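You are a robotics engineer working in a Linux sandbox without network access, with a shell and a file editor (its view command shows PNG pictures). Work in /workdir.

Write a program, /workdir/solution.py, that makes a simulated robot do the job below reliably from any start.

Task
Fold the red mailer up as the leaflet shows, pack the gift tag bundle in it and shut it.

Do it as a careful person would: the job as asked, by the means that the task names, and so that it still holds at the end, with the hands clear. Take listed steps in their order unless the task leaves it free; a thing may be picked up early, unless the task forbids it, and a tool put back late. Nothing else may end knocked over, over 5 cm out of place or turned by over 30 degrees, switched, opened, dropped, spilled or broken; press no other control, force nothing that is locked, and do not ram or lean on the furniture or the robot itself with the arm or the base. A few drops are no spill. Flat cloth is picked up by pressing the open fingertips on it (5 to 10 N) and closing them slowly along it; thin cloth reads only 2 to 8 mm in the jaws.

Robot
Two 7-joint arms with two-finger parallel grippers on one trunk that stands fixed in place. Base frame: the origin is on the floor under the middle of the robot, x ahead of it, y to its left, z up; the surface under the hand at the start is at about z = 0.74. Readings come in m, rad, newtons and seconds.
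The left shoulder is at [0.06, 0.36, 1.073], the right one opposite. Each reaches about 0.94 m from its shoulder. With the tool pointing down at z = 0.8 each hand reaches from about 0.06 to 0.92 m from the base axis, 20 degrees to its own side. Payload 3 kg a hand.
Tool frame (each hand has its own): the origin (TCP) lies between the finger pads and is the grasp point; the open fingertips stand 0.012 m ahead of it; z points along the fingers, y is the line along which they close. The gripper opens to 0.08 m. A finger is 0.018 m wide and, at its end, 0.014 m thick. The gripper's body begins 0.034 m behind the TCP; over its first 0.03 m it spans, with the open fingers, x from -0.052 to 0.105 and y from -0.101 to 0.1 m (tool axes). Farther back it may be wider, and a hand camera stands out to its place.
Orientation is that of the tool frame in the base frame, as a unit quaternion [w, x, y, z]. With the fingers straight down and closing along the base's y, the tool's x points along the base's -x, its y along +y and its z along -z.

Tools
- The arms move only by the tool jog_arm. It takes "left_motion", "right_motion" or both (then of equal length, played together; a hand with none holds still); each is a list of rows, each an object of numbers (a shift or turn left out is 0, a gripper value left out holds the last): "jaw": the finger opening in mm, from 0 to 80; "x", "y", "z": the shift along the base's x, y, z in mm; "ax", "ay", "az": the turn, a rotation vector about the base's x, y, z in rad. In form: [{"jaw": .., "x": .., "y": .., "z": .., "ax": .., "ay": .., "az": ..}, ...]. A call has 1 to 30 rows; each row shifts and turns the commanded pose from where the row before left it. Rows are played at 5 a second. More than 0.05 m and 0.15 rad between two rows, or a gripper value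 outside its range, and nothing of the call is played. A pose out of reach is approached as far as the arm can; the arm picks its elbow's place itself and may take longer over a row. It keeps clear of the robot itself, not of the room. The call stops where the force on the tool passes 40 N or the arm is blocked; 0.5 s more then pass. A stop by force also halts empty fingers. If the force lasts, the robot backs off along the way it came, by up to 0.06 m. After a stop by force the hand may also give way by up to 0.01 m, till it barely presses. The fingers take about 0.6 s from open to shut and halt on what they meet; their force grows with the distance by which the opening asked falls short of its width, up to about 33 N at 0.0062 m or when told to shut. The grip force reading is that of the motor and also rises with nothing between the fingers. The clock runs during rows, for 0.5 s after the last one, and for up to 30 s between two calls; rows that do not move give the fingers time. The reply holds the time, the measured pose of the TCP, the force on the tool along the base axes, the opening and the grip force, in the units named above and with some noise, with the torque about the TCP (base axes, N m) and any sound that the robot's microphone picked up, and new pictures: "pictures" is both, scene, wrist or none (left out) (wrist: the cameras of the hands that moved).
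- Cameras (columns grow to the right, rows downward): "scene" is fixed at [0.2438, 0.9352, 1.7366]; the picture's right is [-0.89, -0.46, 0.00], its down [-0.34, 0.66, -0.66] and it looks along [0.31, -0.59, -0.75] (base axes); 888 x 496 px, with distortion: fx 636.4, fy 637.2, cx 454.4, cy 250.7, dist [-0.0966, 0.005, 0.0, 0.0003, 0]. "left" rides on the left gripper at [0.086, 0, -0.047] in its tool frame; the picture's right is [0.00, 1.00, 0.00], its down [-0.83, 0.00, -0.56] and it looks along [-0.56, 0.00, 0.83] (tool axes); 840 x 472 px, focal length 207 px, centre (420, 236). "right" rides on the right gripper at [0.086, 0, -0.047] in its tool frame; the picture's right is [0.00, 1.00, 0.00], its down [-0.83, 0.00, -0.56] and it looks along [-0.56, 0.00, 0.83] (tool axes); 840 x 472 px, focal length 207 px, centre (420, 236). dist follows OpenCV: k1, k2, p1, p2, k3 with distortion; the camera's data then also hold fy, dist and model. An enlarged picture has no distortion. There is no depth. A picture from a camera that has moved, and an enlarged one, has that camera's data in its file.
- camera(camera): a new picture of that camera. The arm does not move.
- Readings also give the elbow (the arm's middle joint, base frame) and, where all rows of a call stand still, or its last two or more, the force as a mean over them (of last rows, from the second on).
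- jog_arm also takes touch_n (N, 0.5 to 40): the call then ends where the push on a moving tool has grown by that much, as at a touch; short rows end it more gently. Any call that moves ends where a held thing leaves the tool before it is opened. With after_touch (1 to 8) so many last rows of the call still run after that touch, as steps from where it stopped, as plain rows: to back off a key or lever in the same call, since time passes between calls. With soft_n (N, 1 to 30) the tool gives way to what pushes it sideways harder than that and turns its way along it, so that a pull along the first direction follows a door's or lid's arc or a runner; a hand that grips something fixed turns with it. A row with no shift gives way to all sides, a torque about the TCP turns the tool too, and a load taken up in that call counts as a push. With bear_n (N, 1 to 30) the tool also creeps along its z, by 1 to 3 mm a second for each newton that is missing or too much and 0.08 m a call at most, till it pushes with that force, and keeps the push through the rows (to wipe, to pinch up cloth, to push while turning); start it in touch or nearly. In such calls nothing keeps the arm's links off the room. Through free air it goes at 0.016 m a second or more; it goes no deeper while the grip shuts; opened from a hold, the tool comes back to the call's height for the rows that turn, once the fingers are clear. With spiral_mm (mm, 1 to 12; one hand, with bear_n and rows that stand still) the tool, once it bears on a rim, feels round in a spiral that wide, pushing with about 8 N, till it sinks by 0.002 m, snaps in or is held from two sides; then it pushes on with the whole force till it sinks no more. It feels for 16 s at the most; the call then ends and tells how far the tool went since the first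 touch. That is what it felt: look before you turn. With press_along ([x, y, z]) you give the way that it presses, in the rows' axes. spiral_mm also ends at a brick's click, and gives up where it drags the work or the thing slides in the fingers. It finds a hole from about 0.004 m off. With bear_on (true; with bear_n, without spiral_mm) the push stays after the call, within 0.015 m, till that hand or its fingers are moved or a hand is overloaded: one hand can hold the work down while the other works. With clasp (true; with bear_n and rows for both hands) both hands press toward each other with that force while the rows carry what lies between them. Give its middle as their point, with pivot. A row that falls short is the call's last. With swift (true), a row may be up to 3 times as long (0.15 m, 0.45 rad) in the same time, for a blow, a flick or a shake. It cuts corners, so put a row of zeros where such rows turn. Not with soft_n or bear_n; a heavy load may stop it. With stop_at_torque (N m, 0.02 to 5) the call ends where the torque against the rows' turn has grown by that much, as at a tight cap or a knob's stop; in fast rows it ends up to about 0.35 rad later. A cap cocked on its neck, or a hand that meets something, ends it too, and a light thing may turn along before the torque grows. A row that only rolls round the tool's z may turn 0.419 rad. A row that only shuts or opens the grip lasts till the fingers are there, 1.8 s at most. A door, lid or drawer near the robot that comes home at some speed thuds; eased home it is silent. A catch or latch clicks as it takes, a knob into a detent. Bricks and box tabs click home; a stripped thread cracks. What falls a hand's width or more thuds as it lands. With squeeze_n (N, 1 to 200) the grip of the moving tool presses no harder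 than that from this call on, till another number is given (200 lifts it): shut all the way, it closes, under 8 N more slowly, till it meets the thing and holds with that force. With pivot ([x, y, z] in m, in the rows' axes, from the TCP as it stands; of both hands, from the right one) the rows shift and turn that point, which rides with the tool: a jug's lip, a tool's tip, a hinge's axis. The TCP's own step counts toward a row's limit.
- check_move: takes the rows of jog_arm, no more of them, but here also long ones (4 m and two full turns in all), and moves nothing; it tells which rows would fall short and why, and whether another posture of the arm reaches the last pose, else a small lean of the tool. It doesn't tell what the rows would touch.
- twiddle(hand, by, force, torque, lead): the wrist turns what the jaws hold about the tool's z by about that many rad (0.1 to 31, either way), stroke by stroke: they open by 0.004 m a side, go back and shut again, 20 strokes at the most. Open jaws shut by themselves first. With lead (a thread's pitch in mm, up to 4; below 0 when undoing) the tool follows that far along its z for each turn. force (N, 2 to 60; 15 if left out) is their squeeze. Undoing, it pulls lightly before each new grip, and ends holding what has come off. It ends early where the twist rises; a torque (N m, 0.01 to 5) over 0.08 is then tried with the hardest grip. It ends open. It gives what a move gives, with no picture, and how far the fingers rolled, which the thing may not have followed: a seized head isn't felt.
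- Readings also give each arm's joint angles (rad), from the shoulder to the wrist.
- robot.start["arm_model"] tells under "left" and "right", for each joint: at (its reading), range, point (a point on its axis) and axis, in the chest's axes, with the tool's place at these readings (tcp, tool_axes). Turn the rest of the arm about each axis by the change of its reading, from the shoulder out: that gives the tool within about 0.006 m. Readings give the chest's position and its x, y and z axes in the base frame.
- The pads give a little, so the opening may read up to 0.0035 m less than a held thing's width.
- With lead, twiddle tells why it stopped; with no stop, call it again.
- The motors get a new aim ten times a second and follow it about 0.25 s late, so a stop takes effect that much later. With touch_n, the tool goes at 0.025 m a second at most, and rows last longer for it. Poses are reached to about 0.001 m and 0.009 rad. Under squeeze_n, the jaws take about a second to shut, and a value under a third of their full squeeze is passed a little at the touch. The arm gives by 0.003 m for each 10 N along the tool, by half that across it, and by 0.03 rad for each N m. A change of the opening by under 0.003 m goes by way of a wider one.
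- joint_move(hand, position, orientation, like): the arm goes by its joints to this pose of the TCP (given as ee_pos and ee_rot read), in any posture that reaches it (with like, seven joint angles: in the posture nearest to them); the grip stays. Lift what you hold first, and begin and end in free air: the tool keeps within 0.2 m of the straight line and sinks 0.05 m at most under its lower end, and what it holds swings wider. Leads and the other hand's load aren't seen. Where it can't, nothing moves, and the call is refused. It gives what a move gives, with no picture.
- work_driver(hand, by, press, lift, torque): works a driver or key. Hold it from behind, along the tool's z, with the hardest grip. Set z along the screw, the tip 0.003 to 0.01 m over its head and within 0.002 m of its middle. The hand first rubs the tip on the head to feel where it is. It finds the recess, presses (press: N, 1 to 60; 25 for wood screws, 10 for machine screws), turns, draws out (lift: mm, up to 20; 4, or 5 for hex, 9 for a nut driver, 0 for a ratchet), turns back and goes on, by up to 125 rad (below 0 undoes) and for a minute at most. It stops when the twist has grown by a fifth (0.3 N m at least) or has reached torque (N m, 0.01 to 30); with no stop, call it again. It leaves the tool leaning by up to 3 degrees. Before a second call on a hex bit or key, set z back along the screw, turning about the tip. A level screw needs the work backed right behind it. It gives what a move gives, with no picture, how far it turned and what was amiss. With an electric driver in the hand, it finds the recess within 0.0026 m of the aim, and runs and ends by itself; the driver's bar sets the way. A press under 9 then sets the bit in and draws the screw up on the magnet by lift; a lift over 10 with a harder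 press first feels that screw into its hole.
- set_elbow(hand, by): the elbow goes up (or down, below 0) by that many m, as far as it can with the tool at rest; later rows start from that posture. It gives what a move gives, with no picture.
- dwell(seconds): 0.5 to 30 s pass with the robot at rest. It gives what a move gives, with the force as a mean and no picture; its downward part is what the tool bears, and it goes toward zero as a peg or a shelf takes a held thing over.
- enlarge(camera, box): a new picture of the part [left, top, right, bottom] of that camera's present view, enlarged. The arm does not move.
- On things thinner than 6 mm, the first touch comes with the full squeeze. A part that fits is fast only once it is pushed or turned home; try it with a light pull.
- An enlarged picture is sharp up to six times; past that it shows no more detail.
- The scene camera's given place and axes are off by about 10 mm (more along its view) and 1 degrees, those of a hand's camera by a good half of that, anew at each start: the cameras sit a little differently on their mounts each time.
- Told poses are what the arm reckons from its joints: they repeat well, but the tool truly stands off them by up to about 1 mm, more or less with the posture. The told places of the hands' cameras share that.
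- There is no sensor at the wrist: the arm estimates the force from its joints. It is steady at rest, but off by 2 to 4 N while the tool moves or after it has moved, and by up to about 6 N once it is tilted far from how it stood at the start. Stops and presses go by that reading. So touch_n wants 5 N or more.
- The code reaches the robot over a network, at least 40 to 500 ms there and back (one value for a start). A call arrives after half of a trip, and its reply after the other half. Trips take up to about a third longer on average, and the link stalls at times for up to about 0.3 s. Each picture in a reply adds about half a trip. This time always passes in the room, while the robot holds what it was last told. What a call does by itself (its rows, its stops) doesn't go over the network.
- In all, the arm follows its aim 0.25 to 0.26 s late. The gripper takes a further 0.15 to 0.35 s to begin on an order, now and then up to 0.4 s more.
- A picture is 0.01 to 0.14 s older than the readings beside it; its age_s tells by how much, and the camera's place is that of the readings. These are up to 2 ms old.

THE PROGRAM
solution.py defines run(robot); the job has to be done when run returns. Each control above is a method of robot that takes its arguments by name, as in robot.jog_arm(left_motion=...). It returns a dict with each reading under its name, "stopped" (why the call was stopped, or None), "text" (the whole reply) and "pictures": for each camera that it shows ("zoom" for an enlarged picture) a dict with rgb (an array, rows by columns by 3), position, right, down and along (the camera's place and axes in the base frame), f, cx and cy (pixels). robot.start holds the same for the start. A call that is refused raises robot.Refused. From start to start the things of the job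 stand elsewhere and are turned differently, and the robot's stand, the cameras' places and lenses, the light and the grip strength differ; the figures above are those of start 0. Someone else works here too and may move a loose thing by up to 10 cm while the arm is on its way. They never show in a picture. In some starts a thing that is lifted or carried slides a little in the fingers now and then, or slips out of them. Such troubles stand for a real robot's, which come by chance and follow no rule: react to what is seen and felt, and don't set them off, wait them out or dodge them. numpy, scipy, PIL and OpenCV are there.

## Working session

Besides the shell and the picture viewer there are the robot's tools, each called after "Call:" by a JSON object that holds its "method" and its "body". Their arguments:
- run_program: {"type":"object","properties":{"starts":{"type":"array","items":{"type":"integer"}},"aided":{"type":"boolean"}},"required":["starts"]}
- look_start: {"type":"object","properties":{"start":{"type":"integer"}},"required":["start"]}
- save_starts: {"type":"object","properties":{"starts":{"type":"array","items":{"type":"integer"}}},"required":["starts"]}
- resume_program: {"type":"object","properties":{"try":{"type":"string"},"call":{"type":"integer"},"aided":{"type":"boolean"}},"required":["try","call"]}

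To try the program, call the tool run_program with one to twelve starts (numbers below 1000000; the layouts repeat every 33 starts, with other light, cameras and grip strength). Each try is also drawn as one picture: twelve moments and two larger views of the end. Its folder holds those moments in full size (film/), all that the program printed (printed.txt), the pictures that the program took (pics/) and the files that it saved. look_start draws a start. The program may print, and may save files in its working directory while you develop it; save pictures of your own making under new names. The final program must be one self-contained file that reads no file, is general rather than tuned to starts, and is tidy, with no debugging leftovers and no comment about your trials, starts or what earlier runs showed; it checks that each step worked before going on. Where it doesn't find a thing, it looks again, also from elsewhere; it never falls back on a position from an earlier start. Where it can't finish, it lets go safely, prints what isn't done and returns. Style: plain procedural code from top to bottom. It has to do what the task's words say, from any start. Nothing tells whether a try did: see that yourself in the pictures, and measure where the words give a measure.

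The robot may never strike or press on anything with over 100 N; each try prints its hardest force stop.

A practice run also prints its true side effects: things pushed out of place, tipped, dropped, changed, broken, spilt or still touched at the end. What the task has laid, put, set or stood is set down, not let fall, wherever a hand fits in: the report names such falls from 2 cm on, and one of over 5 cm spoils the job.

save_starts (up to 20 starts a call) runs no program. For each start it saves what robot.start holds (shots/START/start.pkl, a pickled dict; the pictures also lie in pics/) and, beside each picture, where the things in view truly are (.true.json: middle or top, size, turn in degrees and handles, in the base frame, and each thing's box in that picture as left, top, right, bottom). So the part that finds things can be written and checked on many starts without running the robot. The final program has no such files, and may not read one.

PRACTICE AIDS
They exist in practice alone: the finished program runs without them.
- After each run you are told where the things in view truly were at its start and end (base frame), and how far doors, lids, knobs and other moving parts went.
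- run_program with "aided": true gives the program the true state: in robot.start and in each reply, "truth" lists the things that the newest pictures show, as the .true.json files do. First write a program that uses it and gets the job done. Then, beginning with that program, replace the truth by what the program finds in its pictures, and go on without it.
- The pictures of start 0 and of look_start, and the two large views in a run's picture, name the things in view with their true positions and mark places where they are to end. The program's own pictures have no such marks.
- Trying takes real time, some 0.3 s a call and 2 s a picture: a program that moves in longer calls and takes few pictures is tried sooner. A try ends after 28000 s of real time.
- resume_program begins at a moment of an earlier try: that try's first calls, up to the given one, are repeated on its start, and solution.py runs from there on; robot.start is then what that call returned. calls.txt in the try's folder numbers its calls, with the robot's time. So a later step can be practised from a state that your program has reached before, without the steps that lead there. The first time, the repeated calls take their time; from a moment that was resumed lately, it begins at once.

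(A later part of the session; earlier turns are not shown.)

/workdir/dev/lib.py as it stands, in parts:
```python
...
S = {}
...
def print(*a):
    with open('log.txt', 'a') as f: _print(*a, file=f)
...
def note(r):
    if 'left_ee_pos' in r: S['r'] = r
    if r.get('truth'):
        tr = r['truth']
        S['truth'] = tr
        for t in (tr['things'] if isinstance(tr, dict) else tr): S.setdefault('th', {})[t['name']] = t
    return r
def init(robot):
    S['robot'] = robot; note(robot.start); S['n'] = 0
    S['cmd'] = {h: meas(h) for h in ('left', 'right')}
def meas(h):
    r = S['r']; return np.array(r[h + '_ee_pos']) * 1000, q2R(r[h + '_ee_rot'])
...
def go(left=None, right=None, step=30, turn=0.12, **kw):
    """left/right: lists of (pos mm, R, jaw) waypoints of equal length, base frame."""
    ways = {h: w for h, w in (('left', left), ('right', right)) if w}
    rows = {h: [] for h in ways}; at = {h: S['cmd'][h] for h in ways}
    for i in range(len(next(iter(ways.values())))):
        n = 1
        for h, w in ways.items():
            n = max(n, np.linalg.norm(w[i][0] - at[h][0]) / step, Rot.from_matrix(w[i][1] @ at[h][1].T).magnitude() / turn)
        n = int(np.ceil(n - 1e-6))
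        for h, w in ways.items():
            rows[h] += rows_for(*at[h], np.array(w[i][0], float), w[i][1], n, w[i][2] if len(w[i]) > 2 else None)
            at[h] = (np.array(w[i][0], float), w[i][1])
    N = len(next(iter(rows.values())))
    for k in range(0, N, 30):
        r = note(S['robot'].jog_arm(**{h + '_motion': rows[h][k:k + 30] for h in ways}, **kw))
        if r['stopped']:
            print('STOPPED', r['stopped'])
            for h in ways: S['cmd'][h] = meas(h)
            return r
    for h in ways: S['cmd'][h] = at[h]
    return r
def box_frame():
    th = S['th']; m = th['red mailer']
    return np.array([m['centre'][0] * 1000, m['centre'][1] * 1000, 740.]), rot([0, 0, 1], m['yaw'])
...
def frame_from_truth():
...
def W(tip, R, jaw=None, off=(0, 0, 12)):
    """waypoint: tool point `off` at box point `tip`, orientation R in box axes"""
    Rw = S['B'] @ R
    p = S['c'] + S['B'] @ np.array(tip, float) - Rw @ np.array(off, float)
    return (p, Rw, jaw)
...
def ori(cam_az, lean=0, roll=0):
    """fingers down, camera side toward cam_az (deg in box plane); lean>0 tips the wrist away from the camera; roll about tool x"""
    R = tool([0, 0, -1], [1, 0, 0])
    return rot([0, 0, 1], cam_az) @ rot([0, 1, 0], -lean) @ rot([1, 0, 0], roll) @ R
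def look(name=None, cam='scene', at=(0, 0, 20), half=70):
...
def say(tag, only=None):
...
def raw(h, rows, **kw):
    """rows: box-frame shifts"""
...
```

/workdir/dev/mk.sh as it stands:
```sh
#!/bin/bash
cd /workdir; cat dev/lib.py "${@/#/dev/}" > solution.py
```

```bash
cd /workdir; ls pics | head -30; ls start0/pics; cat dev/e7.py; cat dev/e6.py; ls runs/012_start15 runs/012_start15/film; cat runs/012_start15/printed.txt | head -30
```

```text
000_left.json
000_left.png
000_right.json
000_right.png
000_scene.json
000_scene.png
def run(robot):
    init(robot); frame_from_truth()
    o=(-9,0,12); RL=ori(-90,45)
    go(left=[W([0,35,10],ori(-90,35),60,o),W([-30,42,10],RL,60,o),W([-30,42,5],RL,60,o),W([-30,42,3],RL,60,o)])
    raw('left',[(0,0,0)]*4,bear_n=15,bear_on=True,press_along=[0,0,-1]); say('hold')
    e=(9,0,12)
    go(right=[W([35,-150,80],ori(-90,0),0,e),W([35,-150,80],ori(180,0),0,e),W([35,-150,80],ori(135,20),0,e),W([35,-125,50],ori(90,35),0,e)],turn=0.15)
    print(S['r']['right_joint angles'])
    RR=ori(90,35)
    go(right=[W([35,-110,18],RR,0,e),W([35,-105,12],RR,0,e),W([35,-95,12],RR,0,e)],step=15); say('under')
    def on(a,r=38):
        t=np.radians(a); return W([35,-53.5-r*np.cos(t)-0.8*np.sin(t),max(12,0.8+r*np.sin(t)-0.8*np.cos(t))],RR,0,e)
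    last=20
    for a in (60,90,110,130,150):
        go(right=[on(b) for b in np.arange(last,a+1,10)],step=10); say('push%d'%a)
        last=max(20,a-60)
        go(right=[on(b) for b in np.arange(a-10,last-1,-10)],step=10); say('released')
    note(robot.dwell(seconds=5)); say('later')
    look('end')
def run(robot):
    init(robot); frame_from_truth()
    RR = ori(-90, 0); o=(-9,0,12)
    go(right=[W([0,-106,1],RR,30,o),W([0,-105.5,0.3],RR,30,o),W([0,-105,-0.3],RR,30,o),W([0,-105,-0.6],RR,30,o)]); say('near')
    go(right=[W([0,-104,-0.5],RR,30,o),W([0,-103,-0.5],RR,30,o),W([0,-102,-0.5],RR,30,o),W([0,-101,-0.5],RR,30,o)]); say('push')
    go(right=[W([0,-100,-0.5],RR,30,o)]); say('push')
    for z,v in ((1.5,-100),(4,-99.7),(8,-99),(12,-98),(16,-96.7),(20,-95),(25,-92.5)):
        go(right=[W([0,v,z],RR,30,o)],step=2); say('z%.1f'%z)
    def push_to(a, h):
        t=np.radians(a); return [0,-53.5-(h-0.8)/np.tan(t)-0.8/np.sin(t),h]
    p=where('right',o)
    go(right=[W(p+[0,-15,0],RR,30,o)]); say('released')
    a0=ang('front wall')
    if a0<4: return
    h=max(0.8,49.5*np.sin(np.radians(a0))-5)
    v=-53.5-49.5*np.cos(np.radians(a0))
    go(right=[W([0,v-6,h+3],RR,30,o),W([0,v-3,h],RR,30,o),W([0,v-1,h],RR,30,o)]); say('near2')
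    go(right=[W([0,-53.5-47.5*np.cos(t),47.5*np.sin(t)-5],RR,30,o) for t in np.radians(np.linspace(a0,50,10))]); say('lift2')
    p=where('right',o)
    go(right=[W(p+[0,-15,0],RR,30,o)]); say('released')
    for a in (70,90,105,120):
        go(right=[W(push_to(a,28),RR,30,o)],step=5); say('push%d'%a)
        p=where('right',o)
        go(right=[W(p+[0,-25,0],RR,30,o)],step=10); say('released')
    look('end')
    note(robot.dwell(seconds=4)); say('later')
runs/012_start15:
01_at150.png
calls.txt
film
film.png
log.txt
pics
printed.txt
solution.py

runs/012_start15/film:
00_23s.png
01_33s.png
02_40s.png
03_40s.png
04_46s.png
05_53s.png
06_60s.png
07_79s.png
08_85s.png
09_85s.png
10_90s.png
11_94s.png
```

View /workdir/start0/pics/000_scene.png

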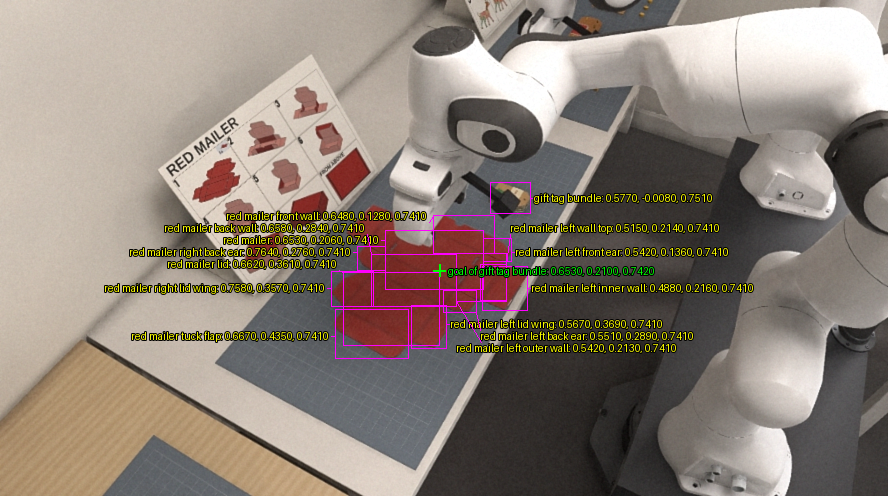

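```bash
cd /workdir; ls pics; ls runs/*/*.png | head -80; cat runs/012_start15/log.txt; cat runs/012_start15/calls.txt | tail -20
```

```text
runs/003_start0/blank.png
runs/003_start0/blank2.png
runs/003_start0/film.png
runs/003_start0/leaf_a.png
runs/003_start0/leaf_all.png
runs/003_start0/leaf_b.png
runs/003_start0/leaf_c.png
runs/003_start0/leaf_d.png
runs/004_start27/01_l.png
runs/004_start27/02_hand0.png
runs/004_start27/03_hand1.png
runs/004_start27/04_hand2.png
runs/004_start27/film.png
runs/005_start27/01_a.png
runs/005_start27/film.png
runs/006_start27/01_a10.png
runs/006_start27/02_a30.png
runs/006_start27/03_a60.png
runs/006_start27/04_end.png
runs/006_start27/film.png
runs/007_start27/film.png
runs/008_start27/01_x4.png
runs/008_start27/film.png
runs/009_start15/01_hold.png
runs/009_start15/02_lift.png
runs/009_start15/film.png
runs/010_start15/01_end.png
runs/010_start15/film.png
runs/011_start15/01_end.png
runs/011_start15/film.png
runs/012_start15/01_at150.png
runs/012_start15/film.png
frame [589.  58. 740.] -17.08
released t=61 L [-21.0 31.4 8.0] [-0.2 0.9 15.3] R [42.9 -79.9 28.5] [0.3 -1.4 -1.4] | fwa=73 [0.0 0.0 1.0] y-17 t0
push130 t=63 L [-21.0 31.4 8.0] [-0.4 0.2 15.3] R [43.3 -36.5 25.8] [-0.2 -4.0 -1.8] | fwa=131 [0.0 0.0 1.0] y-17 t0
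released t=81 L [-21.1 31.5 8.1] [-0.3 0.5 15.4] R [43.2 -79.7 28.3] [-0.6 -0.6 -0.9] | fwa=73 [0.0 0.0 1.0] y-17 t0
later t=85 L [-21.1 31.5 8.1] [-0.1 0.5 15.4] R [42.9 -80.0 28.6] [-1.0 -1.8 -0.9] | fwa=73 [0.0 0.0 1.0] y-17 t0
push140 t=87 L [-21.1 31.5 8.1] [0.4 0.3 16.1] R [42.8 -32.5 21.4] [-0.8 -5.7 0.8] | fwa=140 lfe=-3 rfe=-3 [0.0 0.0 1.0] y-17 t0
push145 t=88 L [-21.0 31.5 8.0] [0.8 0.2 15.9] R [42.9 -30.8 19.4] [-1.1 -7.4 2.3] | fwa=144 lfe=-10 rfe=-10 [0.0 0.0 1.0] y-17 t0
push150 t=89 L [-21.1 31.6 8.0] [1.1 0.4 14.7] R [43.1 -29.6 18.4] [-2.1 -9.4 6.3] | fwa=146 lfe=-16 rfe=-16 [0.0 0.0 1.0] y-17 t0
push155 t=90 L [-21.0 31.7 8.0] [1.2 0.2 14.5] R [43.0 -29.1 17.3] [-3.7 -12.2 11.3] | fwa=148 lfe=-22 rfe=-22 [0.0 0.0 1.0] y-17 t0
push160 t=91 L [-21.0 31.8 8.0] [1.5 0.2 14.3] R [43.4 -28.2 16.5] [-5.8 -13.4 15.1] | fwa=152 lfe=-30 rfe=-30 [0.0 0.0 1.0] y-17 t0
released t=93 L [-20.9 31.8 8.0] [0.1 0.0 15.2] R [43.1 -80.4 28.6] [-0.4 -0.8 -1.8] | fwa=85 lfe=-14 rfe=-14 [0.0 0.0 1.0] y-17 t0
25 41.6 s jog_arm
26 44.1 s jog_arm
27 45.9 s jog_arm
28 48.4 s jog_arm
29 50.2 s jog_arm
30 52.7 s jog_arm
31 54.5 s jog_arm
32 60.2 s dwell
33 61.2 s jog_arm
34 63.3 s jog_arm
35 79.0 s dwell
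36 81.0 s jog_arm
37 84.7 s dwell
38 86.9 s jog_arm
39 87.8 s jog_arm
40 88.6 s jog_arm
41 88.8 s enlarge
42 89.9 s jog_arm
43 90.8 s jog_arm
44 93.4 s jog_arm
```

View /workdir/runs/012_start15/film.png

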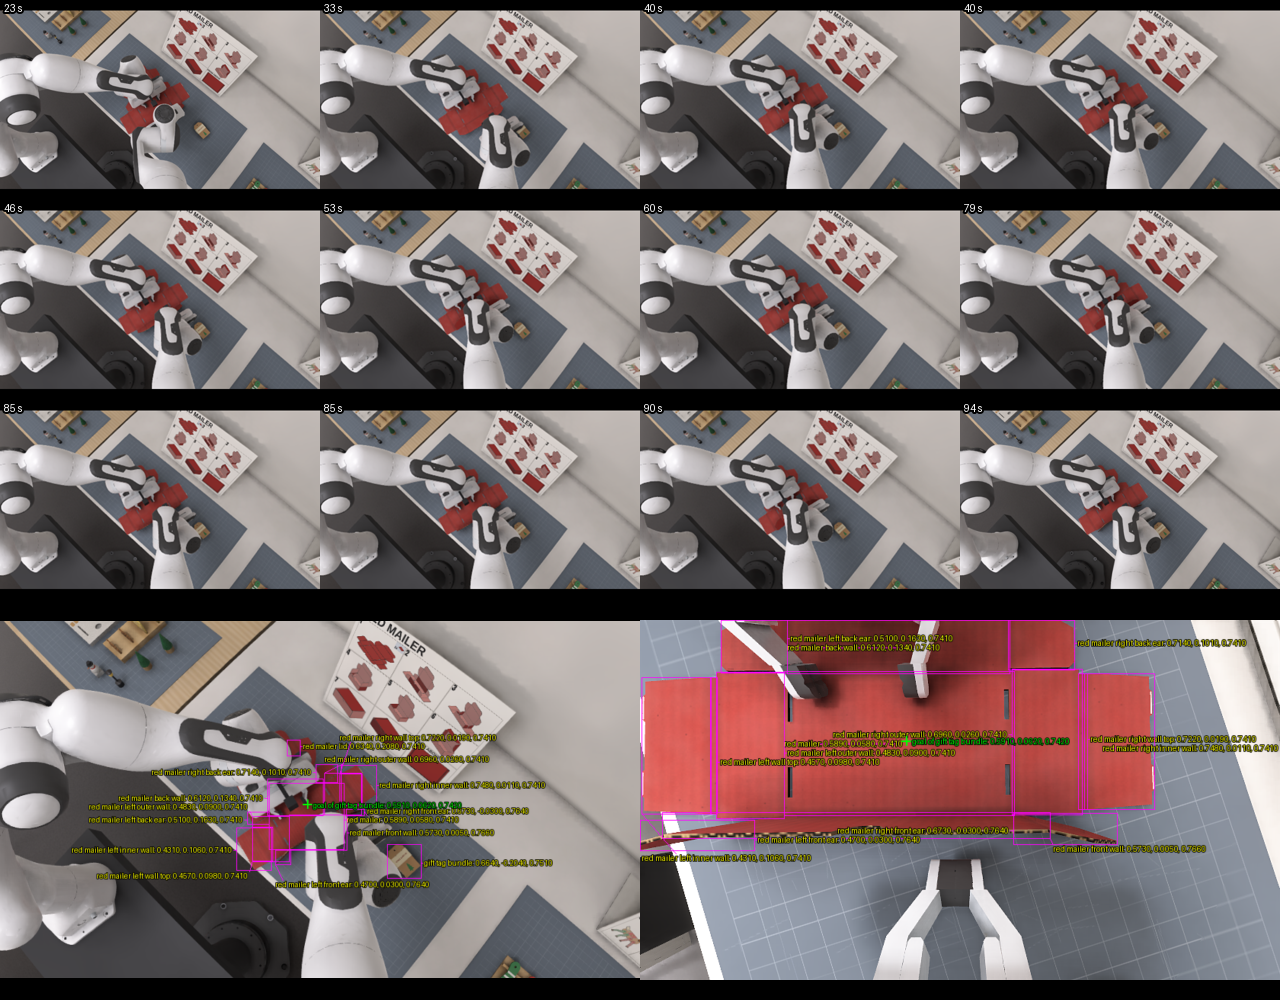

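View /workdir/runs/003_start0/leaf_all.png

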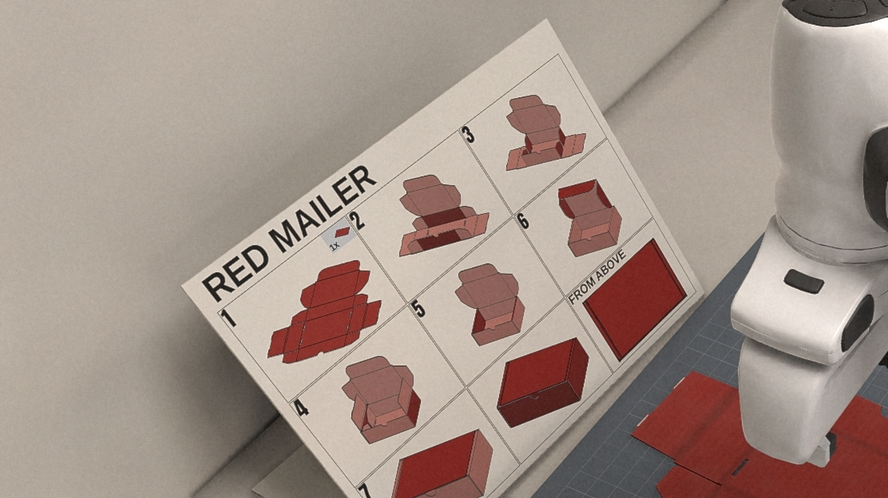

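View /workdir/runs/003_start0/blank.png

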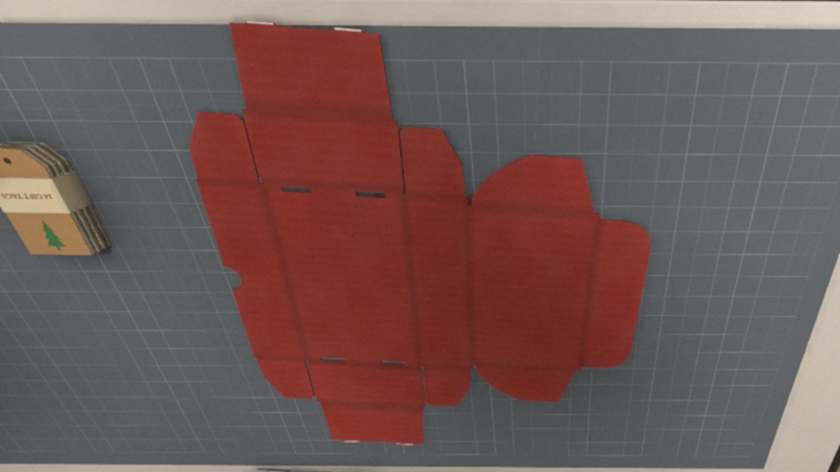

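```bash
cd /workdir; cat > dev/p1.py <<'EOF'
IN=(-9,0,12); OUT=(9,0,12)
def local(origin, az):
    """returns f(o, z, side) -> box point; o is measured outward along azimuth az from origin"""
    d=np.array([np.cos(np.radians(az)),np.sin(np.radians(az)),0]); n=np.array([-d[1],d[0],0])
    return lambda o,z,s=0: np.array([origin[0],origin[1],0.])+d*o+n*s+[0,0,z]
def up(h,z=110):
    p,R=S['cmd'][h]; go(**{h:[(np.array([p[0],p[1],max(p[2],740+z)]),R)]},step=40)
def sync(h): S['cmd'][h]=meas(h)
def hold(h,u,v,az,lean=20,jaw=60,n=20):
    R=ori(az,-lean)
    go(**{h:[W([u,v,90],R,jaw,OUT),W([u,v,12],R,jaw,OUT)]},step=45,turn=0.15)
    go(**{h:[W([u,v,3],R,jaw,OUT)]},step=4)
    raw(h,[(0,0,0)]*4,bear_n=n,bear_on=True,press_along=[0,0,-1])
def letgo(h,z=110):
    raw(h,[(0,0,5),(0,0,10),(0,0,20)]); up(h,z); sync(h)
def polar(P,az,pts,jaw=30):
    return [W(P(r*np.cos(np.radians(a)),0.8+r*np.sin(np.radians(a))),ori(az,-l),jaw,IN) for a,r,l in pts]
def bite(h,P,az,L,jaw=30):
    R=ori(az,0)
    go(**{h:[W(P(L+6,90),R,jaw,IN),W(P(L+6,10),R,jaw,IN)]},step=45,turn=0.15); sync(h)
    go(**{h:[W(P(L+6,3),R,jaw,IN),W(P(L+5,1),R,jaw,IN),W(P(L+4,0),R,jaw,IN),W(P(L+3,-0.5),R,jaw,IN)]},step=4); say('near')
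    go(**{h:[W(P(L-2.5,-0.5),R,jaw,IN)]},step=1.2); say('bite')
def lift(h,P,az,L,jaw=30):
    for pts in ([(2,L-2.5,2),(5,L-2.7,6),(9,L-3,12)],[(15,L-4,20),(22,L-5,26)],[(30,L-6,30),(38,L-7.5,30),(45,L-9,30)]):
        go(**{h:polar(P,az,pts,jaw)},step=4,turn=0.1); say('lift%d'%pts[-1][0])
EOF
cat > dev/e9.py <<'EOF'
def run(robot):
    init(robot); note(robot.camera(camera='scene')); frame_from_truth()
    hold('right',0,20,-90); say('hold')
    P=local((0,208),90)
    bite('left',P,90,46.5); lift('left',P,90,46.5)
    go(left=polar(P,90,[(a,36,30) for a in range(55,101,15)]),step=10); say('tuck100')
    go(left=polar(P,90,[(a,38,30) for a in (75,50)])+[W(P(60,35),ori(90,-25),30,IN)],step=15); say('rel')
    up('left'); letgo('right')
    go(right=[W([0,-130,110],ori(-90,0),30,IN)],step=45,turn=0.15)
    note(robot.camera(camera='scene')); frame_from_truth()
    hold('left',0,48,90); say('hold')
    P=local((20,-53.5),-90)
    bite('right',P,-90,49.5); lift('right',P,-90,49.5)
    go(right=polar(P,-90,[(a,38,30) for a in range(55,131,15)]),step=10); say('130')
    for a in (145,152,158):
        go(right=polar(P,-90,[(a,38,24)]),step=3); say(str(a))
    go(right=polar(P,-90,[(a,40,25) for a in (140,120,100,80,60)]),step=15); say('rel')
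    up('right'); letgo('left')
    look('end')
EOF
dev/mk.sh p1.py e9.py
```

```text
(no output)
```

Call:
{"method": "run_program", "body": {"starts": [15], "aided": true}}

```text
start 15: the program ran to its end; ended at 53 s after 35 calls; force stops 1, the hardest at 40 N; side effects: none; picture: runs/013_start15/film.png
truly, at the start (base frame, m): red mailer middle [0.595, 0.052, 0.741], turned -17.0 degrees; gift tag bundle middle [0.664, -0.204, 0.751], turned 82.0 degrees; red mailer inside top [0.596, 0.056, 0.742], turned -17.0 degrees; red mailer lid middle [0.64, 0.201, 0.741], turned to -0.0 degrees (shut 90.0, open 0.0); red mailer back wall middle [0.618, 0.127, 0.741], turned to -0.0 degrees (shut 90.0, open 0.0); red mailer left lid wing middle [0.549, 0.231, 0.741], turned to 0.0 degrees (shut 90.0, open 0.0); red mailer left back ear middle [0.515, 0.156, 0.741], turned to 0.0 degrees (shut 90.0, open 0.0); red mailer tuck flap middle [0.662, 0.272, 0.741], turned to -0.0 degrees (shut 90.0, open 0.0); red mailer right lid wing middle [0.733, 0.175, 0.741], turned to 0.0 degrees (shut 90.0, open 0.0); red mailer right back ear middle [0.719, 0.094, 0.741], turned to 0.0 degrees (shut 90.0, open 0.0); red mailer left outer wall middle [0.489, 0.084, 0.741], turned to -0.0 degrees (shut 90.0, open 0.0); red mailer left wall top middle [0.463, 0.092, 0.741], turned to 0.0 degrees (shut 90.0, open 0.0); red mailer left inner wall middle [0.437, 0.1, 0.741], turned to 0.0 degrees (shut 90.0, open 0.0); red mailer right outer wall middle [0.701, 0.02, 0.741], turned to -0.0 degrees (shut 90.0, open 0.0); red mailer front wall middle [0.572, -0.023, 0.741], turned to 0.0 degrees (shut 90.0, open 0.0); red mailer right wall top middle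 [0.727, 0.012, 0.741], turned to 0.0 degrees (shut 90.0, open 0.0)
truly, at the end (base frame, m): red mailer middle [0.597, 0.05, 0.741], turned -17.0 degrees; gift tag bundle middle [0.664, -0.204, 0.751], turned 82.0 degrees; red mailer inside top [0.598, 0.054, 0.742], turned -17.0 degrees; red mailer front wall middle [0.574, -0.024, 0.741], turned to 0.0 degrees (shut 90.0, open 0.0); red mailer back wall middle [0.62, 0.126, 0.741], turned to 0.0 degrees (shut 90.0, open 0.0); red mailer right front ear middle [0.677, -0.054, 0.741], turned to 0.0 degrees (shut 90.0, open 0.0); red mailer left back ear middle [0.517, 0.155, 0.741], turned to 0.0 degrees (shut 90.0, open 0.0); red mailer right back ear middle [0.721, 0.093, 0.741], turned to 0.0 degrees (shut 90.0, open 0.0); red mailer lid middle [0.642, 0.2, 0.741], turned to -0.0 degrees (shut 90.0, open 0.0); red mailer left outer wall middle [0.491, 0.083, 0.741], turned to 0.1 degrees (shut 90.0, open 0.0); red mailer right outer wall middle [0.703, 0.018, 0.741], turned to 0.0 degrees (shut 90.0, open 0.0); red mailer left front ear middle [0.473, 0.008, 0.741], turned to 0.0 degrees (shut 90.0, open 0.0); red mailer left wall top middle [0.465, 0.09, 0.741], turned to -0.0 degrees (shut 90.0, open 0.0); red mailer right wall top middle [0.729, 0.01, 0.741], turned to -0.0 degrees (shut 90.0, open 0.0); red mailer left lid wing middle [0.551, 0.229, 0.741], turned to 0.0 degrees (shut 90.0, open 0.0); red mailer right lid wing middle [0.734, 0.174, 0.741], turned to 0.0 degrees (shut 90.0, open 0.0)
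truly, parts that move: red mailer lid turns from 90 (shut) to 0 (open) degrees: -0 at the start, -0.1 to -0 on the way, -0 at the end; red mailer back wall turns from 90 (shut) to 0 (open) degrees: -0 at the start, -0 to 0.6 on the way, 0 at the end; red mailer left lid wing turns from 90 (shut) to 0 (open) degrees: 0 at the start, 0 to 0 on the way, 0 at the end; red mailer left back ear turns from 90 (shut) to 0 (open) degrees: 0 at the start, 0 to 0 on the way, 0 at the end; red mailer tuck flap turns from 90 (shut) to 0 (open) degrees: -0 at the start, -0 to -0 on the way, -0 at the end; red mailer right lid wing turns from 90 (shut) to 0 (open) degrees: 0 at the start, 0 to 0 on the way, 0 at the end; red mailer right back ear turns from 90 (shut) to 0 (open) degrees: 0 at the start, 0 to 0 on the way, 0 at the end; red mailer left outer wall turns from 90 (shut) to 0 (open) degrees: -0 at the start, -0 to 0.1 on the way, 0.1 at the end
```

```bash
cd /workdir; d=$(ls -d runs/*|tail -1); cat $d/log.txt; tail -3 $d/calls.txt
```

```text
frame [595.  52. 740.] -17.08
STOPPED stopped in row 3 (right hand): the force on the tool passed its limit at 40 N (the readings are from after the stop); the commanded pose is now the measured one
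hold t=6 L [-30.6 129.6 231.9] [-1.3 2.8 1.4] R [2.0 29.2 5.1] [0.6 -2.1 0.1] |  [1.0 0.3 1.0] y-17 t0
near t=12 L [-0.0 267.0 0.3] [-0.4 4.0 3.6] R [1.8 29.3 5.1] [0.0 -0.7 -1.6] |  [1.6 1.5 1.0] y-17 t0
bite t=13 L [-0.3 261.0 0.1] [-1.9 4.9 4.6] R [1.9 29.2 5.1] [-0.3 -1.9 -2.8] |  [1.2 -0.7 1.0] y-17 t0
lift9 t=15 L [0.5 258.6 4.9] [-1.1 1.3 0.0] R [1.9 29.3 5.1] [0.9 -0.8 -2.6] |  [0.9 -2.9 1.0] y-17 t0
lift22 t=16 L [-0.0 253.8 11.2] [1.9 0.4 0.0] R [1.9 29.2 5.1] [0.6 -2.0 -0.5] |  [0.9 -2.9 1.0] y-17 t0
lift45 t=18 L [0.6 241.7 22.5] [1.5 1.9 -0.2] R [1.9 29.2 5.1] [-0.2 -1.3 -1.2] |  [0.9 -2.9 1.0] y-17 t0
tuck100 t=19 L [0.3 209.1 31.0] [-0.1 4.0 -0.6] R [1.9 29.2 5.1] [-0.7 -1.5 -0.5] |  [0.9 -2.9 1.0] y-17 t0
rel t=22 L [0.7 275.4 30.9] [-0.6 0.2 -0.7] R [2.0 29.1 5.1] [-0.1 -3.1 -0.3] |  [1.8 -2.6 1.0] y-17 t0
frame [595.8  49.2 740. ] -17.17
hold t=32 L [0.7 39.1 4.8] [-7.2 1.9 19.2] R [-1.9 -136.1 109.8] [1.1 -1.1 -0.5] |  [0.3 -0.1 1.0] y-17 t0
near t=35 L [0.8 39.1 4.8] [-6.0 2.8 18.9] R [19.4 -114.4 0.1] [0.7 -0.4 1.8] |  [0.3 -0.1 1.0] y-17 t0
bite t=36 L [0.9 39.0 4.8] [-5.8 2.8 18.7] R [19.9 -111.9 0.1] [-0.1 -7.6 4.3] |  [0.3 -0.1 1.0] y-17 t0
lift9 t=38 L [1.3 39.8 4.8] [-5.1 2.9 20.2] R [19.9 -110.7 4.5] [0.9 -8.1 -1.8] | fwa=5 [-0.0 0.8 1.0] y-17 t0
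lift22 t=39 L [1.6 41.3 4.7] [-4.2 4.0 19.1] R [20.7 -106.6 12.4] [1.6 -10.6 -1.3] | bwa=1 fwa=15 [0.6 2.1 1.0] y-17 t1
lift45 t=41 L [1.7 41.3 4.7] [-3.4 3.9 18.9] R [19.6 -89.8 24.7] [-0.7 -2.1 -2.5] |  [0.6 2.1 1.0] y-17 t0
130 t=43 L [1.8 41.2 4.6] [-5.4 4.8 21.3] R [19.8 -37.1 25.4] [-0.2 -1.3 -1.7] |  [0.6 2.1 1.0] y-17 t0
145 t=44 L [1.8 41.2 4.6] [-4.8 5.0 21.1] R [19.7 -30.2 18.9] [0.3 -1.6 -0.8] |  [0.6 2.1 1.0] y-17 t0
152 t=46 L [1.9 41.1 4.6] [-5.3 5.7 21.2] R [19.1 -27.5 15.1] [-0.1 -1.2 -1.3] |  [0.6 2.1 1.0] y-17 t0
158 t=47 L [1.9 41.1 4.6] [-4.7 5.5 20.8] R [19.1 -26.2 10.8] [-0.4 -1.0 -0.4] |  [0.6 2.1 1.0] y-17 t0
rel t=48 L [1.9 41.0 4.6] [-5.2 6.3 21.7] R [18.9 -80.6 32.2] [-0.2 -0.4 -0.6] |  [1.6 2.4 1.0] y-17 t0
33 51.3 s jog_arm
34 52.4 s jog_arm
35 52.5 s enlarge
```

```bash
cd /workdir; cat runs/010_start15/log.txt | cut -c1-170; cat runs/013_start15/calls.txt | head -8; cat runs/009_start15/log.txt | cut -c1-170 | head -20
```

```text
frame [595.2  52.  740. ] -16.94
near t=7 L [-0.3 27.5 6.8] [-6.4 1.7 19.8] R [0.2 -112.9 0.2] [0.7 -1.3 0.8] |  [-0.2 -0.1 1.0] y-17 t0
push t=9 L [-0.1 27.7 6.8] [-5.8 1.7 19.2] R [0.5 -112.2 0.4] [-0.3 -8.2 2.9] |  [-0.2 -0.1 1.0] y-17 t0
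push t=10 L [0.3 28.0 6.9] [-3.9 1.7 19.0] R [1.0 -111.5 0.2] [-1.3 -10.0 3.6] |  [0.8 0.2 1.0] y-17 t0
z1.5 t=10 L [0.4 28.2 6.8] [-2.8 1.1 18.9] R [0.8 -111.3 0.2] [1.7 -7.7 -1.4] |  [0.8 0.2 1.0] y-17 t0
z4.0 t=12 L [0.4 28.4 6.8] [-2.3 0.9 18.9] R [0.8 -111.2 2.1] [2.3 -7.6 -1.8] | fwa=2 [0.5 1.2 1.0] y-17 t0
z8.0 t=13 L [0.4 28.5 6.8] [-2.6 1.1 19.0] R [1.0 -110.9 5.8] [1.1 -8.0 -2.3] | fwa=6 [0.5 1.2 1.0] y-17 t0
z12.0 t=14 L [0.6 28.8 6.6] [-5.2 3.0 21.6] R [0.7 -109.8 10.0] [2.8 -8.6 -1.9] | fwa=11 [0.5 1.2 1.0] y-17 t0
z16.0 t=15 L [0.8 29.0 6.6] [-4.0 3.2 20.8] R [0.8 -109.2 13.7] [0.3 -10.3 -0.5] | fwa=15 [1.4 1.5 1.0] y-17 t0
z20.0 t=16 L [0.7 29.1 6.6] [-3.7 3.1 21.0] R [0.8 -107.6 17.8] [0.8 -10.4 0.2] | fwa=20 [1.4 1.5 1.0] y-17 t0
z25.0 t=18 L [0.8 29.1 6.6] [-3.5 3.5 20.9] R [0.9 -105.1 24.1] [0.1 -11.7 2.0] | fwa=28 [1.4 1.5 1.0] y-17 t0
released t=19 L [0.9 29.1 6.6] [-3.3 3.4 18.6] R [1.0 -119.8 24.0] [-0.1 0.3 0.3] | fwa=7 [1.4 1.5 1.0] y-17 t0
near2 t=20 L [0.9 29.1 6.6] [-4.0 2.8 20.5] R [-0.3 -111.1 0.2] [0.2 -0.4 0.0] | fwa=7 [1.4 1.5 1.0] y-17 t0
lift2 t=23 L [1.0 29.2 6.6] [-4.1 3.1 20.0] R [0.7 -95.0 31.6] [1.2 -8.5 3.4] | fwa=48 [1.4 1.5 1.0] y-17 t0
released t=24 L [1.0 29.2 6.6] [-4.3 3.1 20.7] R [0.6 -109.2 31.4] [1.3 -0.5 -0.5] | fwa=20 [1.4 1.5 1.0] y-17 t0
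push70 t=26 L [1.2 29.0 6.8] [-4.5 3.7 20.7] R [0.3 -73.1 27.8] [0.9 -0.9 -0.8] | fwa=20 [1.4 1.5 1.0] y-17 t0
released t=27 L [1.2 29.0 6.8] [-4.8 3.9 20.8] R [0.6 -97.8 28.0] [0.4 0.2 0.8] | fwa=20 [1.4 1.5 1.0] y-17 t0
push90 t=29 L [1.3 29.1 6.9] [-4.4 4.5 20.9] R [-0.0 -63.5 27.3] [-1.6 -7.6 1.1] | fwa=20 [1.4 1.5 1.0] y-17 t0
released t=30 L [1.3 29.0 6.9] [-1.9 2.7 19.0] R [0.4 -87.4 27.3] [1.0 -1.0 0.2] | fwa=20 [1.4 1.5 1.0] y-17 t0
STOPPED stopped in row 7 (left hand): the force on the tool passed its limit at 40 N (the readings are from after the stop); the commanded pose is now the measured one
push105 t=33 L [1.7 28.9 7.3] [-2.7 1.9 4.7] R [0.8 -62.8 26.6] [1.2 -0.9 -0.1] | fwa=20 [2.1 2.7 1.0] y-17 t0
released t=34 L [1.4 29.3 7.3] [-0.4 1.3 0.5] R [0.4 -87.4 26.8] [1.2 -0.4 -0.5] | fwa=20 [2.1 2.7 1.0] y-17 t0
push120 t=36 L [2.5 36.6 7.5] [-0.6 14.1 0.0] R [1.4 -51.8 27.1] [0.0 -13.5 0.6] | fwa=20 [1.8 3.7 1.0] y-17 t0
released t=38 L [1.5 29.7 7.4] [1.2 4.1 1.7] R [1.1 -76.8 26.9] [0.9 -0.1 -0.9] | fwa=20 [2.1 2.7 1.0] y-17 t0
later t=43 L [1.5 29.7 7.3] [1.6 4.0 1.9] R [0.9 -76.7 26.8] [1.1 0.3 -1.9] | fwa=20 [2.1 2.7 1.0] y-17 t0
1 0.1 s camera
2 3.4 s jog_arm
3 4.7 s jog_arm
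4 5.9 s jog_arm
5 9.7 s jog_arm
6 11.6 s jog_arm
7 13.2 s jog_arm
8 14.7 s jog_arm
frame [595.  52. 740.] -17.08
hold t=6 L [-0.3 27.3 6.8] [-7.1 1.7 19.8] R [-0.1 -116.3 2.7] [0.9 -1.1 0.5] |  [0.0 0.0 1.0] y-17 t0
near t=7 L [-0.3 27.3 6.8] [-6.4 1.5 19.9] R [-0.3 -113.1 1.1] [1.1 0.4 -0.3] |  [0.0 0.0 1.0] y-17 t0
lift t=11 L [0.3 28.1 6.7] [-4.7 1.7 19.3] R [-0.3 -105.5 19.2] [0.9 -0.1 -1.0] |  [1.0 0.3 1.0] y-17 t0
released t=13 L [0.3 28.1 6.7] [-4.8 1.9 19.3] R [-0.8 -115.7 19.0] [0.6 -1.2 -1.8] |  [1.0 0.3 1.0] y-17 t0
```

```bash
cd /workdir; cat > dev/p1.py <<'EOF'
IN=(-9,0,12); OUT=(9,0,12)
def local(origin, az):
    """returns f(o, z, side) -> box point; o is measured outward along azimuth az from origin"""
    d=np.array([np.cos(np.radians(az)),np.sin(np.radians(az)),0]); n=np.array([-d[1],d[0],0])
    return lambda o,z,s=0: np.array([origin[0],origin[1],0.])+d*o+n*s+[0,0,z]
def up(h,z=110):
    p,R=S['cmd'][h]; go(**{h:[(np.array([p[0],p[1],max(p[2],740+z)]),R)]},step=40)
def sync(h): S['cmd'][h]=meas(h)
def hold(h,u,v,az,lean=20,jaw=60,deep=6):
    R=ori(az,-lean)
    go(**{h:[W([u,v,90],R,jaw,OUT),W([u,v,12],R,jaw,OUT)]},step=45,turn=0.15)
    go(**{h:[W([u,v,3],R,jaw,OUT),W([u,v,0],R,jaw,OUT),W([u,v,1.6-deep],R,jaw,OUT)]},step=3)
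def letgo(h,z=110):
    p,R=S['cmd'][h]; go(**{h:[(p+[0,0,4],R),(p+[0,0,10],R),(np.array([p[0],p[1],740+z]),R)]},step=40)
def polar(P,az,pts,jaw=30):
    return [W(P(r*np.cos(np.radians(a)),0.8+r*np.sin(np.radians(a))),ori(az,-l),jaw,IN) for a,r,l in pts]
def bite(h,P,az,L,jaw=30,top=34):
    R=ori(az,0)
    go(**{h:[W(P(L+6,90),R,jaw,IN),W(P(L+6,10),R,jaw,IN)]},step=45,turn=0.15)
    go(**{h:[W(P(L+6,3),R,jaw,IN),W(P(L+5,1),R,jaw,IN),W(P(L+4,0),R,jaw,IN),W(P(L+3,-1),R,jaw,IN)]},step=4); say('near')
    go(**{h:[W(P(L-3,-1),R,jaw,IN)]},step=1.2); say('bite')
    go(**{h:polar(P,az,[(a,L-3-a/30,0) for a in (1,3,6,10,14,18,22,26,30,top)],jaw)},step=5); say('lifted')
    go(**{h:[W(P(L,L*np.sin(np.radians(top))),R,jaw,IN),W(P(L+6,15),R,jaw,IN),W(P(L+6,4),R,jaw,IN)]},step=12); say('released')
def lift(h,P,az,L,jaw=30):
    go(**{h:[W(P(L+4,3.5),ori(az,-8),jaw,IN),W(P(L-2,3.5),ori(az,-8),jaw,IN)]},step=3); say('bite2')
    for pts in ([(8,L-3,16),(14,L-4,22)],[(22,L-6,28),(30,L-8,30)],[(38,L-10,30),(45,L-11,30)]):
        go(**{h:polar(P,az,pts,jaw)},step=4,turn=0.1); say('lift%d'%pts[-1][0])
EOF
sed -i "s/hold('left',0,48,90)/hold('left',0,40,90)/; s/P=local((20,-53.5),-90)/P=local((0,-53.5),-90)/" dev/e9.py
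sed -i "s/hold('right',0,20,-90)/hold('right',0,60,-90)/" dev/e9.py
dev/mk.sh p1.py e9.py
```

```text
(no output)
```

Call:
{"method": "run_program", "body": {"starts": [15], "aided": true}}

```text
start 15: the program ran to its end; ended at 59 s after 37 calls; force stops 0; side effects: none; picture: runs/014_start15/film.png
truly, at the start (base frame, m): red mailer middle [0.595, 0.052, 0.741], turned -17.0 degrees; gift tag bundle middle [0.664, -0.204, 0.751], turned 82.0 degrees; red mailer inside top [0.596, 0.056, 0.742], turned -17.0 degrees; red mailer lid middle [0.64, 0.201, 0.741], turned to -0.0 degrees (shut 90.0, open 0.0); red mailer back wall middle [0.618, 0.127, 0.741], turned to -0.0 degrees (shut 90.0, open 0.0); red mailer left lid wing middle [0.549, 0.231, 0.741], turned to 0.0 degrees (shut 90.0, open 0.0); red mailer left back ear middle [0.515, 0.156, 0.741], turned to 0.0 degrees (shut 90.0, open 0.0); red mailer tuck flap middle [0.662, 0.272, 0.741], turned to -0.0 degrees (shut 90.0, open 0.0); red mailer right lid wing middle [0.733, 0.175, 0.741], turned to 0.0 degrees (shut 90.0, open 0.0); red mailer right back ear middle [0.719, 0.094, 0.741], turned to 0.0 degrees (shut 90.0, open 0.0); red mailer left outer wall middle [0.489, 0.084, 0.741], turned to -0.0 degrees (shut 90.0, open 0.0); red mailer left wall top middle [0.463, 0.092, 0.741], turned to 0.0 degrees (shut 90.0, open 0.0); red mailer left inner wall middle [0.437, 0.1, 0.741], turned to 0.0 degrees (shut 90.0, open 0.0); red mailer right outer wall middle [0.701, 0.02, 0.741], turned to -0.0 degrees (shut 90.0, open 0.0); red mailer front wall middle [0.572, -0.023, 0.741], turned to 0.0 degrees (shut 90.0, open 0.0); red mailer right wall top middle [0.727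, 0.012, 0.741], turned to 0.0 degrees (shut 90.0, open 0.0)
truly, at the end (base frame, m): red mailer middle [0.595, 0.05, 0.741], turned -17.0 degrees; gift tag bundle middle [0.664, -0.204, 0.751], turned 82.0 degrees; red mailer inside top [0.596, 0.053, 0.742], turned -17.0 degrees; red mailer back wall middle [0.618, 0.125, 0.741], turned to 0.0 degrees (shut 90.0, open 0.0); red mailer left back ear middle [0.515, 0.154, 0.741], turned to 0.0 degrees (shut 90.0, open 0.0); red mailer front wall middle [0.572, -0.025, 0.741], turned to -0.0 degrees (shut 90.0, open 0.0); red mailer left outer wall middle [0.488, 0.082, 0.741], turned to 0.0 degrees (shut 90.0, open 0.0); red mailer right back ear middle [0.719, 0.092, 0.741], turned to 0.0 degrees (shut 90.0, open 0.0); red mailer right outer wall middle [0.701, 0.017, 0.741], turned to 0.0 degrees (shut 90.0, open 0.0); red mailer lid middle [0.64, 0.199, 0.741], turned to -0.0 degrees (shut 90.0, open 0.0); red mailer left wall top middle [0.462, 0.09, 0.741], turned to -0.0 degrees (shut 90.0, open 0.0); red mailer right wall top middle [0.727, 0.009, 0.741], turned to -0.0 degrees (shut 90.0, open 0.0); red mailer left front ear middle [0.47, 0.007, 0.741], turned to 0.0 degrees (shut 90.0, open 0.0); red mailer left lid wing middle [0.549, 0.229, 0.741], turned to -0.0 degrees (shut 90.0, open 0.0); red mailer right lid wing middle [0.732, 0.173, 0.741], turned to -0.0 degrees (shut 90.0, open 0.0); red mailer right front ear middle [0.674, -0.055, 0.741], turned to 0.0 degrees (shut 90.0, open 0.0)
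truly, parts that move: red mailer lid turns from 90 (shut) to 0 (open) degrees: -0 at the start, -0 to -0 on the way, -0 at the end; red mailer back wall turns from 90 (shut) to 0 (open) degrees: -0 at the start, -0 to -0 on the way, 0 at the end; red mailer left lid wing turns from 90 (shut) to 0 (open) degrees: 0 at the start, 0 to 0 on the way, -0 at the end; red mailer left back ear turns from 90 (shut) to 0 (open) degrees: 0 at the start, 0 to 0 on the way, 0 at the end; red mailer tuck flap turns from 90 (shut) to 0 (open) degrees: -0 at the start, -0 to -0 on the way, -0 at the end; red mailer right lid wing turns from 90 (shut) to 0 (open) degrees: 0 at the start, 0 to 0 on the way, -0 at the end; red mailer right back ear turns from 90 (shut) to 0 (open) degrees: 0 at the start, 0 to 0 on the way, 0 at the end; red mailer left outer wall turns from 90 (shut) to 0 (open) degrees: -0 at the start, -0 to -0 on the way, 0 at the end
```

```bash
cd /workdir; d=$(ls -d runs/*|tail -1); cat $d/log.txt; tail -3 $d/calls.txt
```

```text
frame [595.  52. 740.] -17.08
hold t=5 L [-30.8 129.5 231.8] [0.1 2.0 -0.1] R [3.0 46.6 83.8] [0.3 -0.6 -0.3] |  [0.0 0.0 1.0] y-17 t0
near t=10 L [-0.3 267.0 0.3] [0.7 3.4 4.6] R [2.6 46.1 83.4] [-0.3 -0.5 -2.6] |  [0.0 0.0 1.0] y-17 t0
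bite t=12 L [-0.8 260.7 0.1] [-0.7 4.3 4.5] R [2.6 46.2 83.6] [0.0 -0.4 -2.2] |  [0.3 -1.0 1.0] y-17 t0
lifted t=14 L [-0.8 252.0 24.6] [-0.8 2.9 -0.8] R [2.7 46.2 83.5] [1.4 -2.1 -2.8] |  [-0.4 -2.2 1.0] y-17 t0
released t=16 L [-1.0 270.0 4.1] [0.8 0.1 2.2] R [2.6 46.2 83.7] [-0.1 -1.8 -0.9] |  [-0.4 -2.2 1.0] y-17 t0
bite2 t=17 L [-0.8 261.8 2.5] [-0.7 1.9 0.8] R [2.8 46.3 83.6] [-0.3 -1.4 -1.1] |  [-0.4 -2.2 1.0] y-17 t0
lift14 t=19 L [-1.1 257.8 8.0] [0.2 2.0 -0.2] R [2.7 46.1 83.6] [-0.1 -0.0 -0.6] |  [-0.4 -2.2 1.0] y-17 t0
lift30 t=20 L [-1.0 250.1 16.1] [-0.4 0.5 -1.4] R [3.0 46.1 83.5] [-0.3 -1.0 -0.3] |  [-0.4 -2.2 1.0] y-17 t0
lift45 t=22 L [-0.8 241.4 21.9] [-0.6 0.7 -1.9] R [3.0 46.3 83.5] [-0.1 -2.1 -1.6] |  [-0.4 -2.2 1.0] y-17 t0
tuck100 t=23 L [-0.7 209.9 32.1] [-1.2 3.2 -0.4] R [3.0 46.2 83.5] [-0.0 -1.7 -1.5] |  [-0.4 -2.2 1.0] y-17 t0
rel t=25 L [-0.4 277.0 31.5] [-0.1 0.7 -0.3] R [3.1 46.2 83.4] [-0.1 -0.6 -1.2] |  [-0.4 -2.2 1.0] y-17 t0
frame [594.   49.8 740. ] -17.04
hold t=34 L [-0.4 31.5 4.8] [-6.7 2.2 16.2] R [3.0 -159.1 195.1] [0.1 -0.5 -0.5] |  [-0.1 0.2 1.0] y-17 t0
near t=37 L [-0.3 31.5 4.8] [-5.6 2.0 16.3] R [2.9 -137.2 84.0] [1.2 -0.3 -0.1] |  [0.2 -0.8 1.0] y-17 t0
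bite t=38 L [-0.2 31.6 4.8] [-5.0 2.0 16.0] R [2.9 -131.4 83.7] [1.0 -0.5 -0.8] |  [0.2 -0.8 1.0] y-17 t0
lifted t=41 L [-0.1 31.5 4.8] [-4.5 2.3 15.7] R [2.9 -122.7 110.6] [0.7 -0.1 -1.7] |  [0.2 -0.8 1.0] y-17 t0
released t=43 L [-0.1 31.5 4.9] [-3.3 0.7 15.0] R [3.5 -141.2 89.3] [1.1 -0.6 -1.0] |  [0.2 -0.8 1.0] y-17 t0
bite2 t=44 L [0.0 31.5 4.9] [-3.2 0.4 14.8] R [3.5 -132.7 87.6] [0.6 -2.0 0.3] |  [0.2 -0.8 1.0] y-17 t0
lift14 t=46 L [0.0 31.5 4.9] [-3.4 1.2 15.2] R [3.8 -129.0 93.1] [-0.1 -0.9 -1.6] |  [1.2 -0.5 1.0] y-17 t0
lift30 t=47 L [0.0 31.5 4.9] [-2.7 1.4 14.1] R [3.2 -119.3 102.1] [-0.3 -2.0 -1.3] |  [1.2 -0.5 1.0] y-17 t0
lift45 t=48 L [0.0 31.5 4.9] [-2.3 0.4 14.6] R [3.8 -110.8 108.3] [-0.4 -1.1 -1.1] |  [1.2 -0.5 1.0] y-17 t0
130 t=50 L [0.1 31.6 4.9] [-2.1 0.1 14.7] R [3.0 -59.9 110.1] [-0.2 -0.2 -1.9] |  [1.2 -0.5 1.0] y-17 t0
145 t=52 L [0.1 31.6 4.9] [-2.0 -0.2 13.9] R [3.2 -52.5 104.8] [-0.9 -2.2 -2.0] |  [1.2 -0.5 1.0] y-17 t0
152 t=53 L [0.1 31.7 4.9] [-2.3 0.3 13.8] R [3.3 -50.7 99.7] [1.3 -2.1 -1.7] |  [1.2 -0.5 1.0] y-17 t0
158 t=54 L [0.1 31.7 4.9] [-2.6 0.3 13.8] R [3.4 -49.1 96.9] [-0.7 -2.0 -0.9] |  [1.2 -0.5 1.0] y-17 t0
rel t=56 L [0.3 31.5 4.9] [-2.5 0.9 13.6] R [2.9 -103.7 117.1] [-0.2 -0.6 -1.6] |  [1.2 -0.5 1.0] y-17 t0
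35 56.5 s jog_arm
36 58.2 s jog_arm
37 58.4 s enlarge
```

```bash
cd /workdir; python3 - <<'EOF'
s=open('dev/lib.py').read()
s=s.replace("""    for h in ways: S['cmd'][h] = at[h]
    return r
""","""    for h in ways:
        S['cmd'][h] = at[h]
        if np.linalg.norm(meas(h)[0] - at[h][0]) > 12 or Rot.from_matrix(meas(h)[1] @ at[h][1].T).magnitude() > 0.08:
            print('SHORT', h, meas(h)[0] - at[h][0], r['text']); raise SystemExit
    return r
""")
open('dev/lib.py','w').write(s)
s=open('dev/e9.py').read()
s=s.replace("    hold('right',0,60,-90); say('hold')","    go(left=[W([0,261,130],ori(90,0),30,IN)],step=45,turn=0.15)\n    hold('right',0,60,-90); say('hold')")
open('dev/e9.py','w').write(s)
EOF
dev/mk.sh p1.py e9.py
```

```text
(no output)
```

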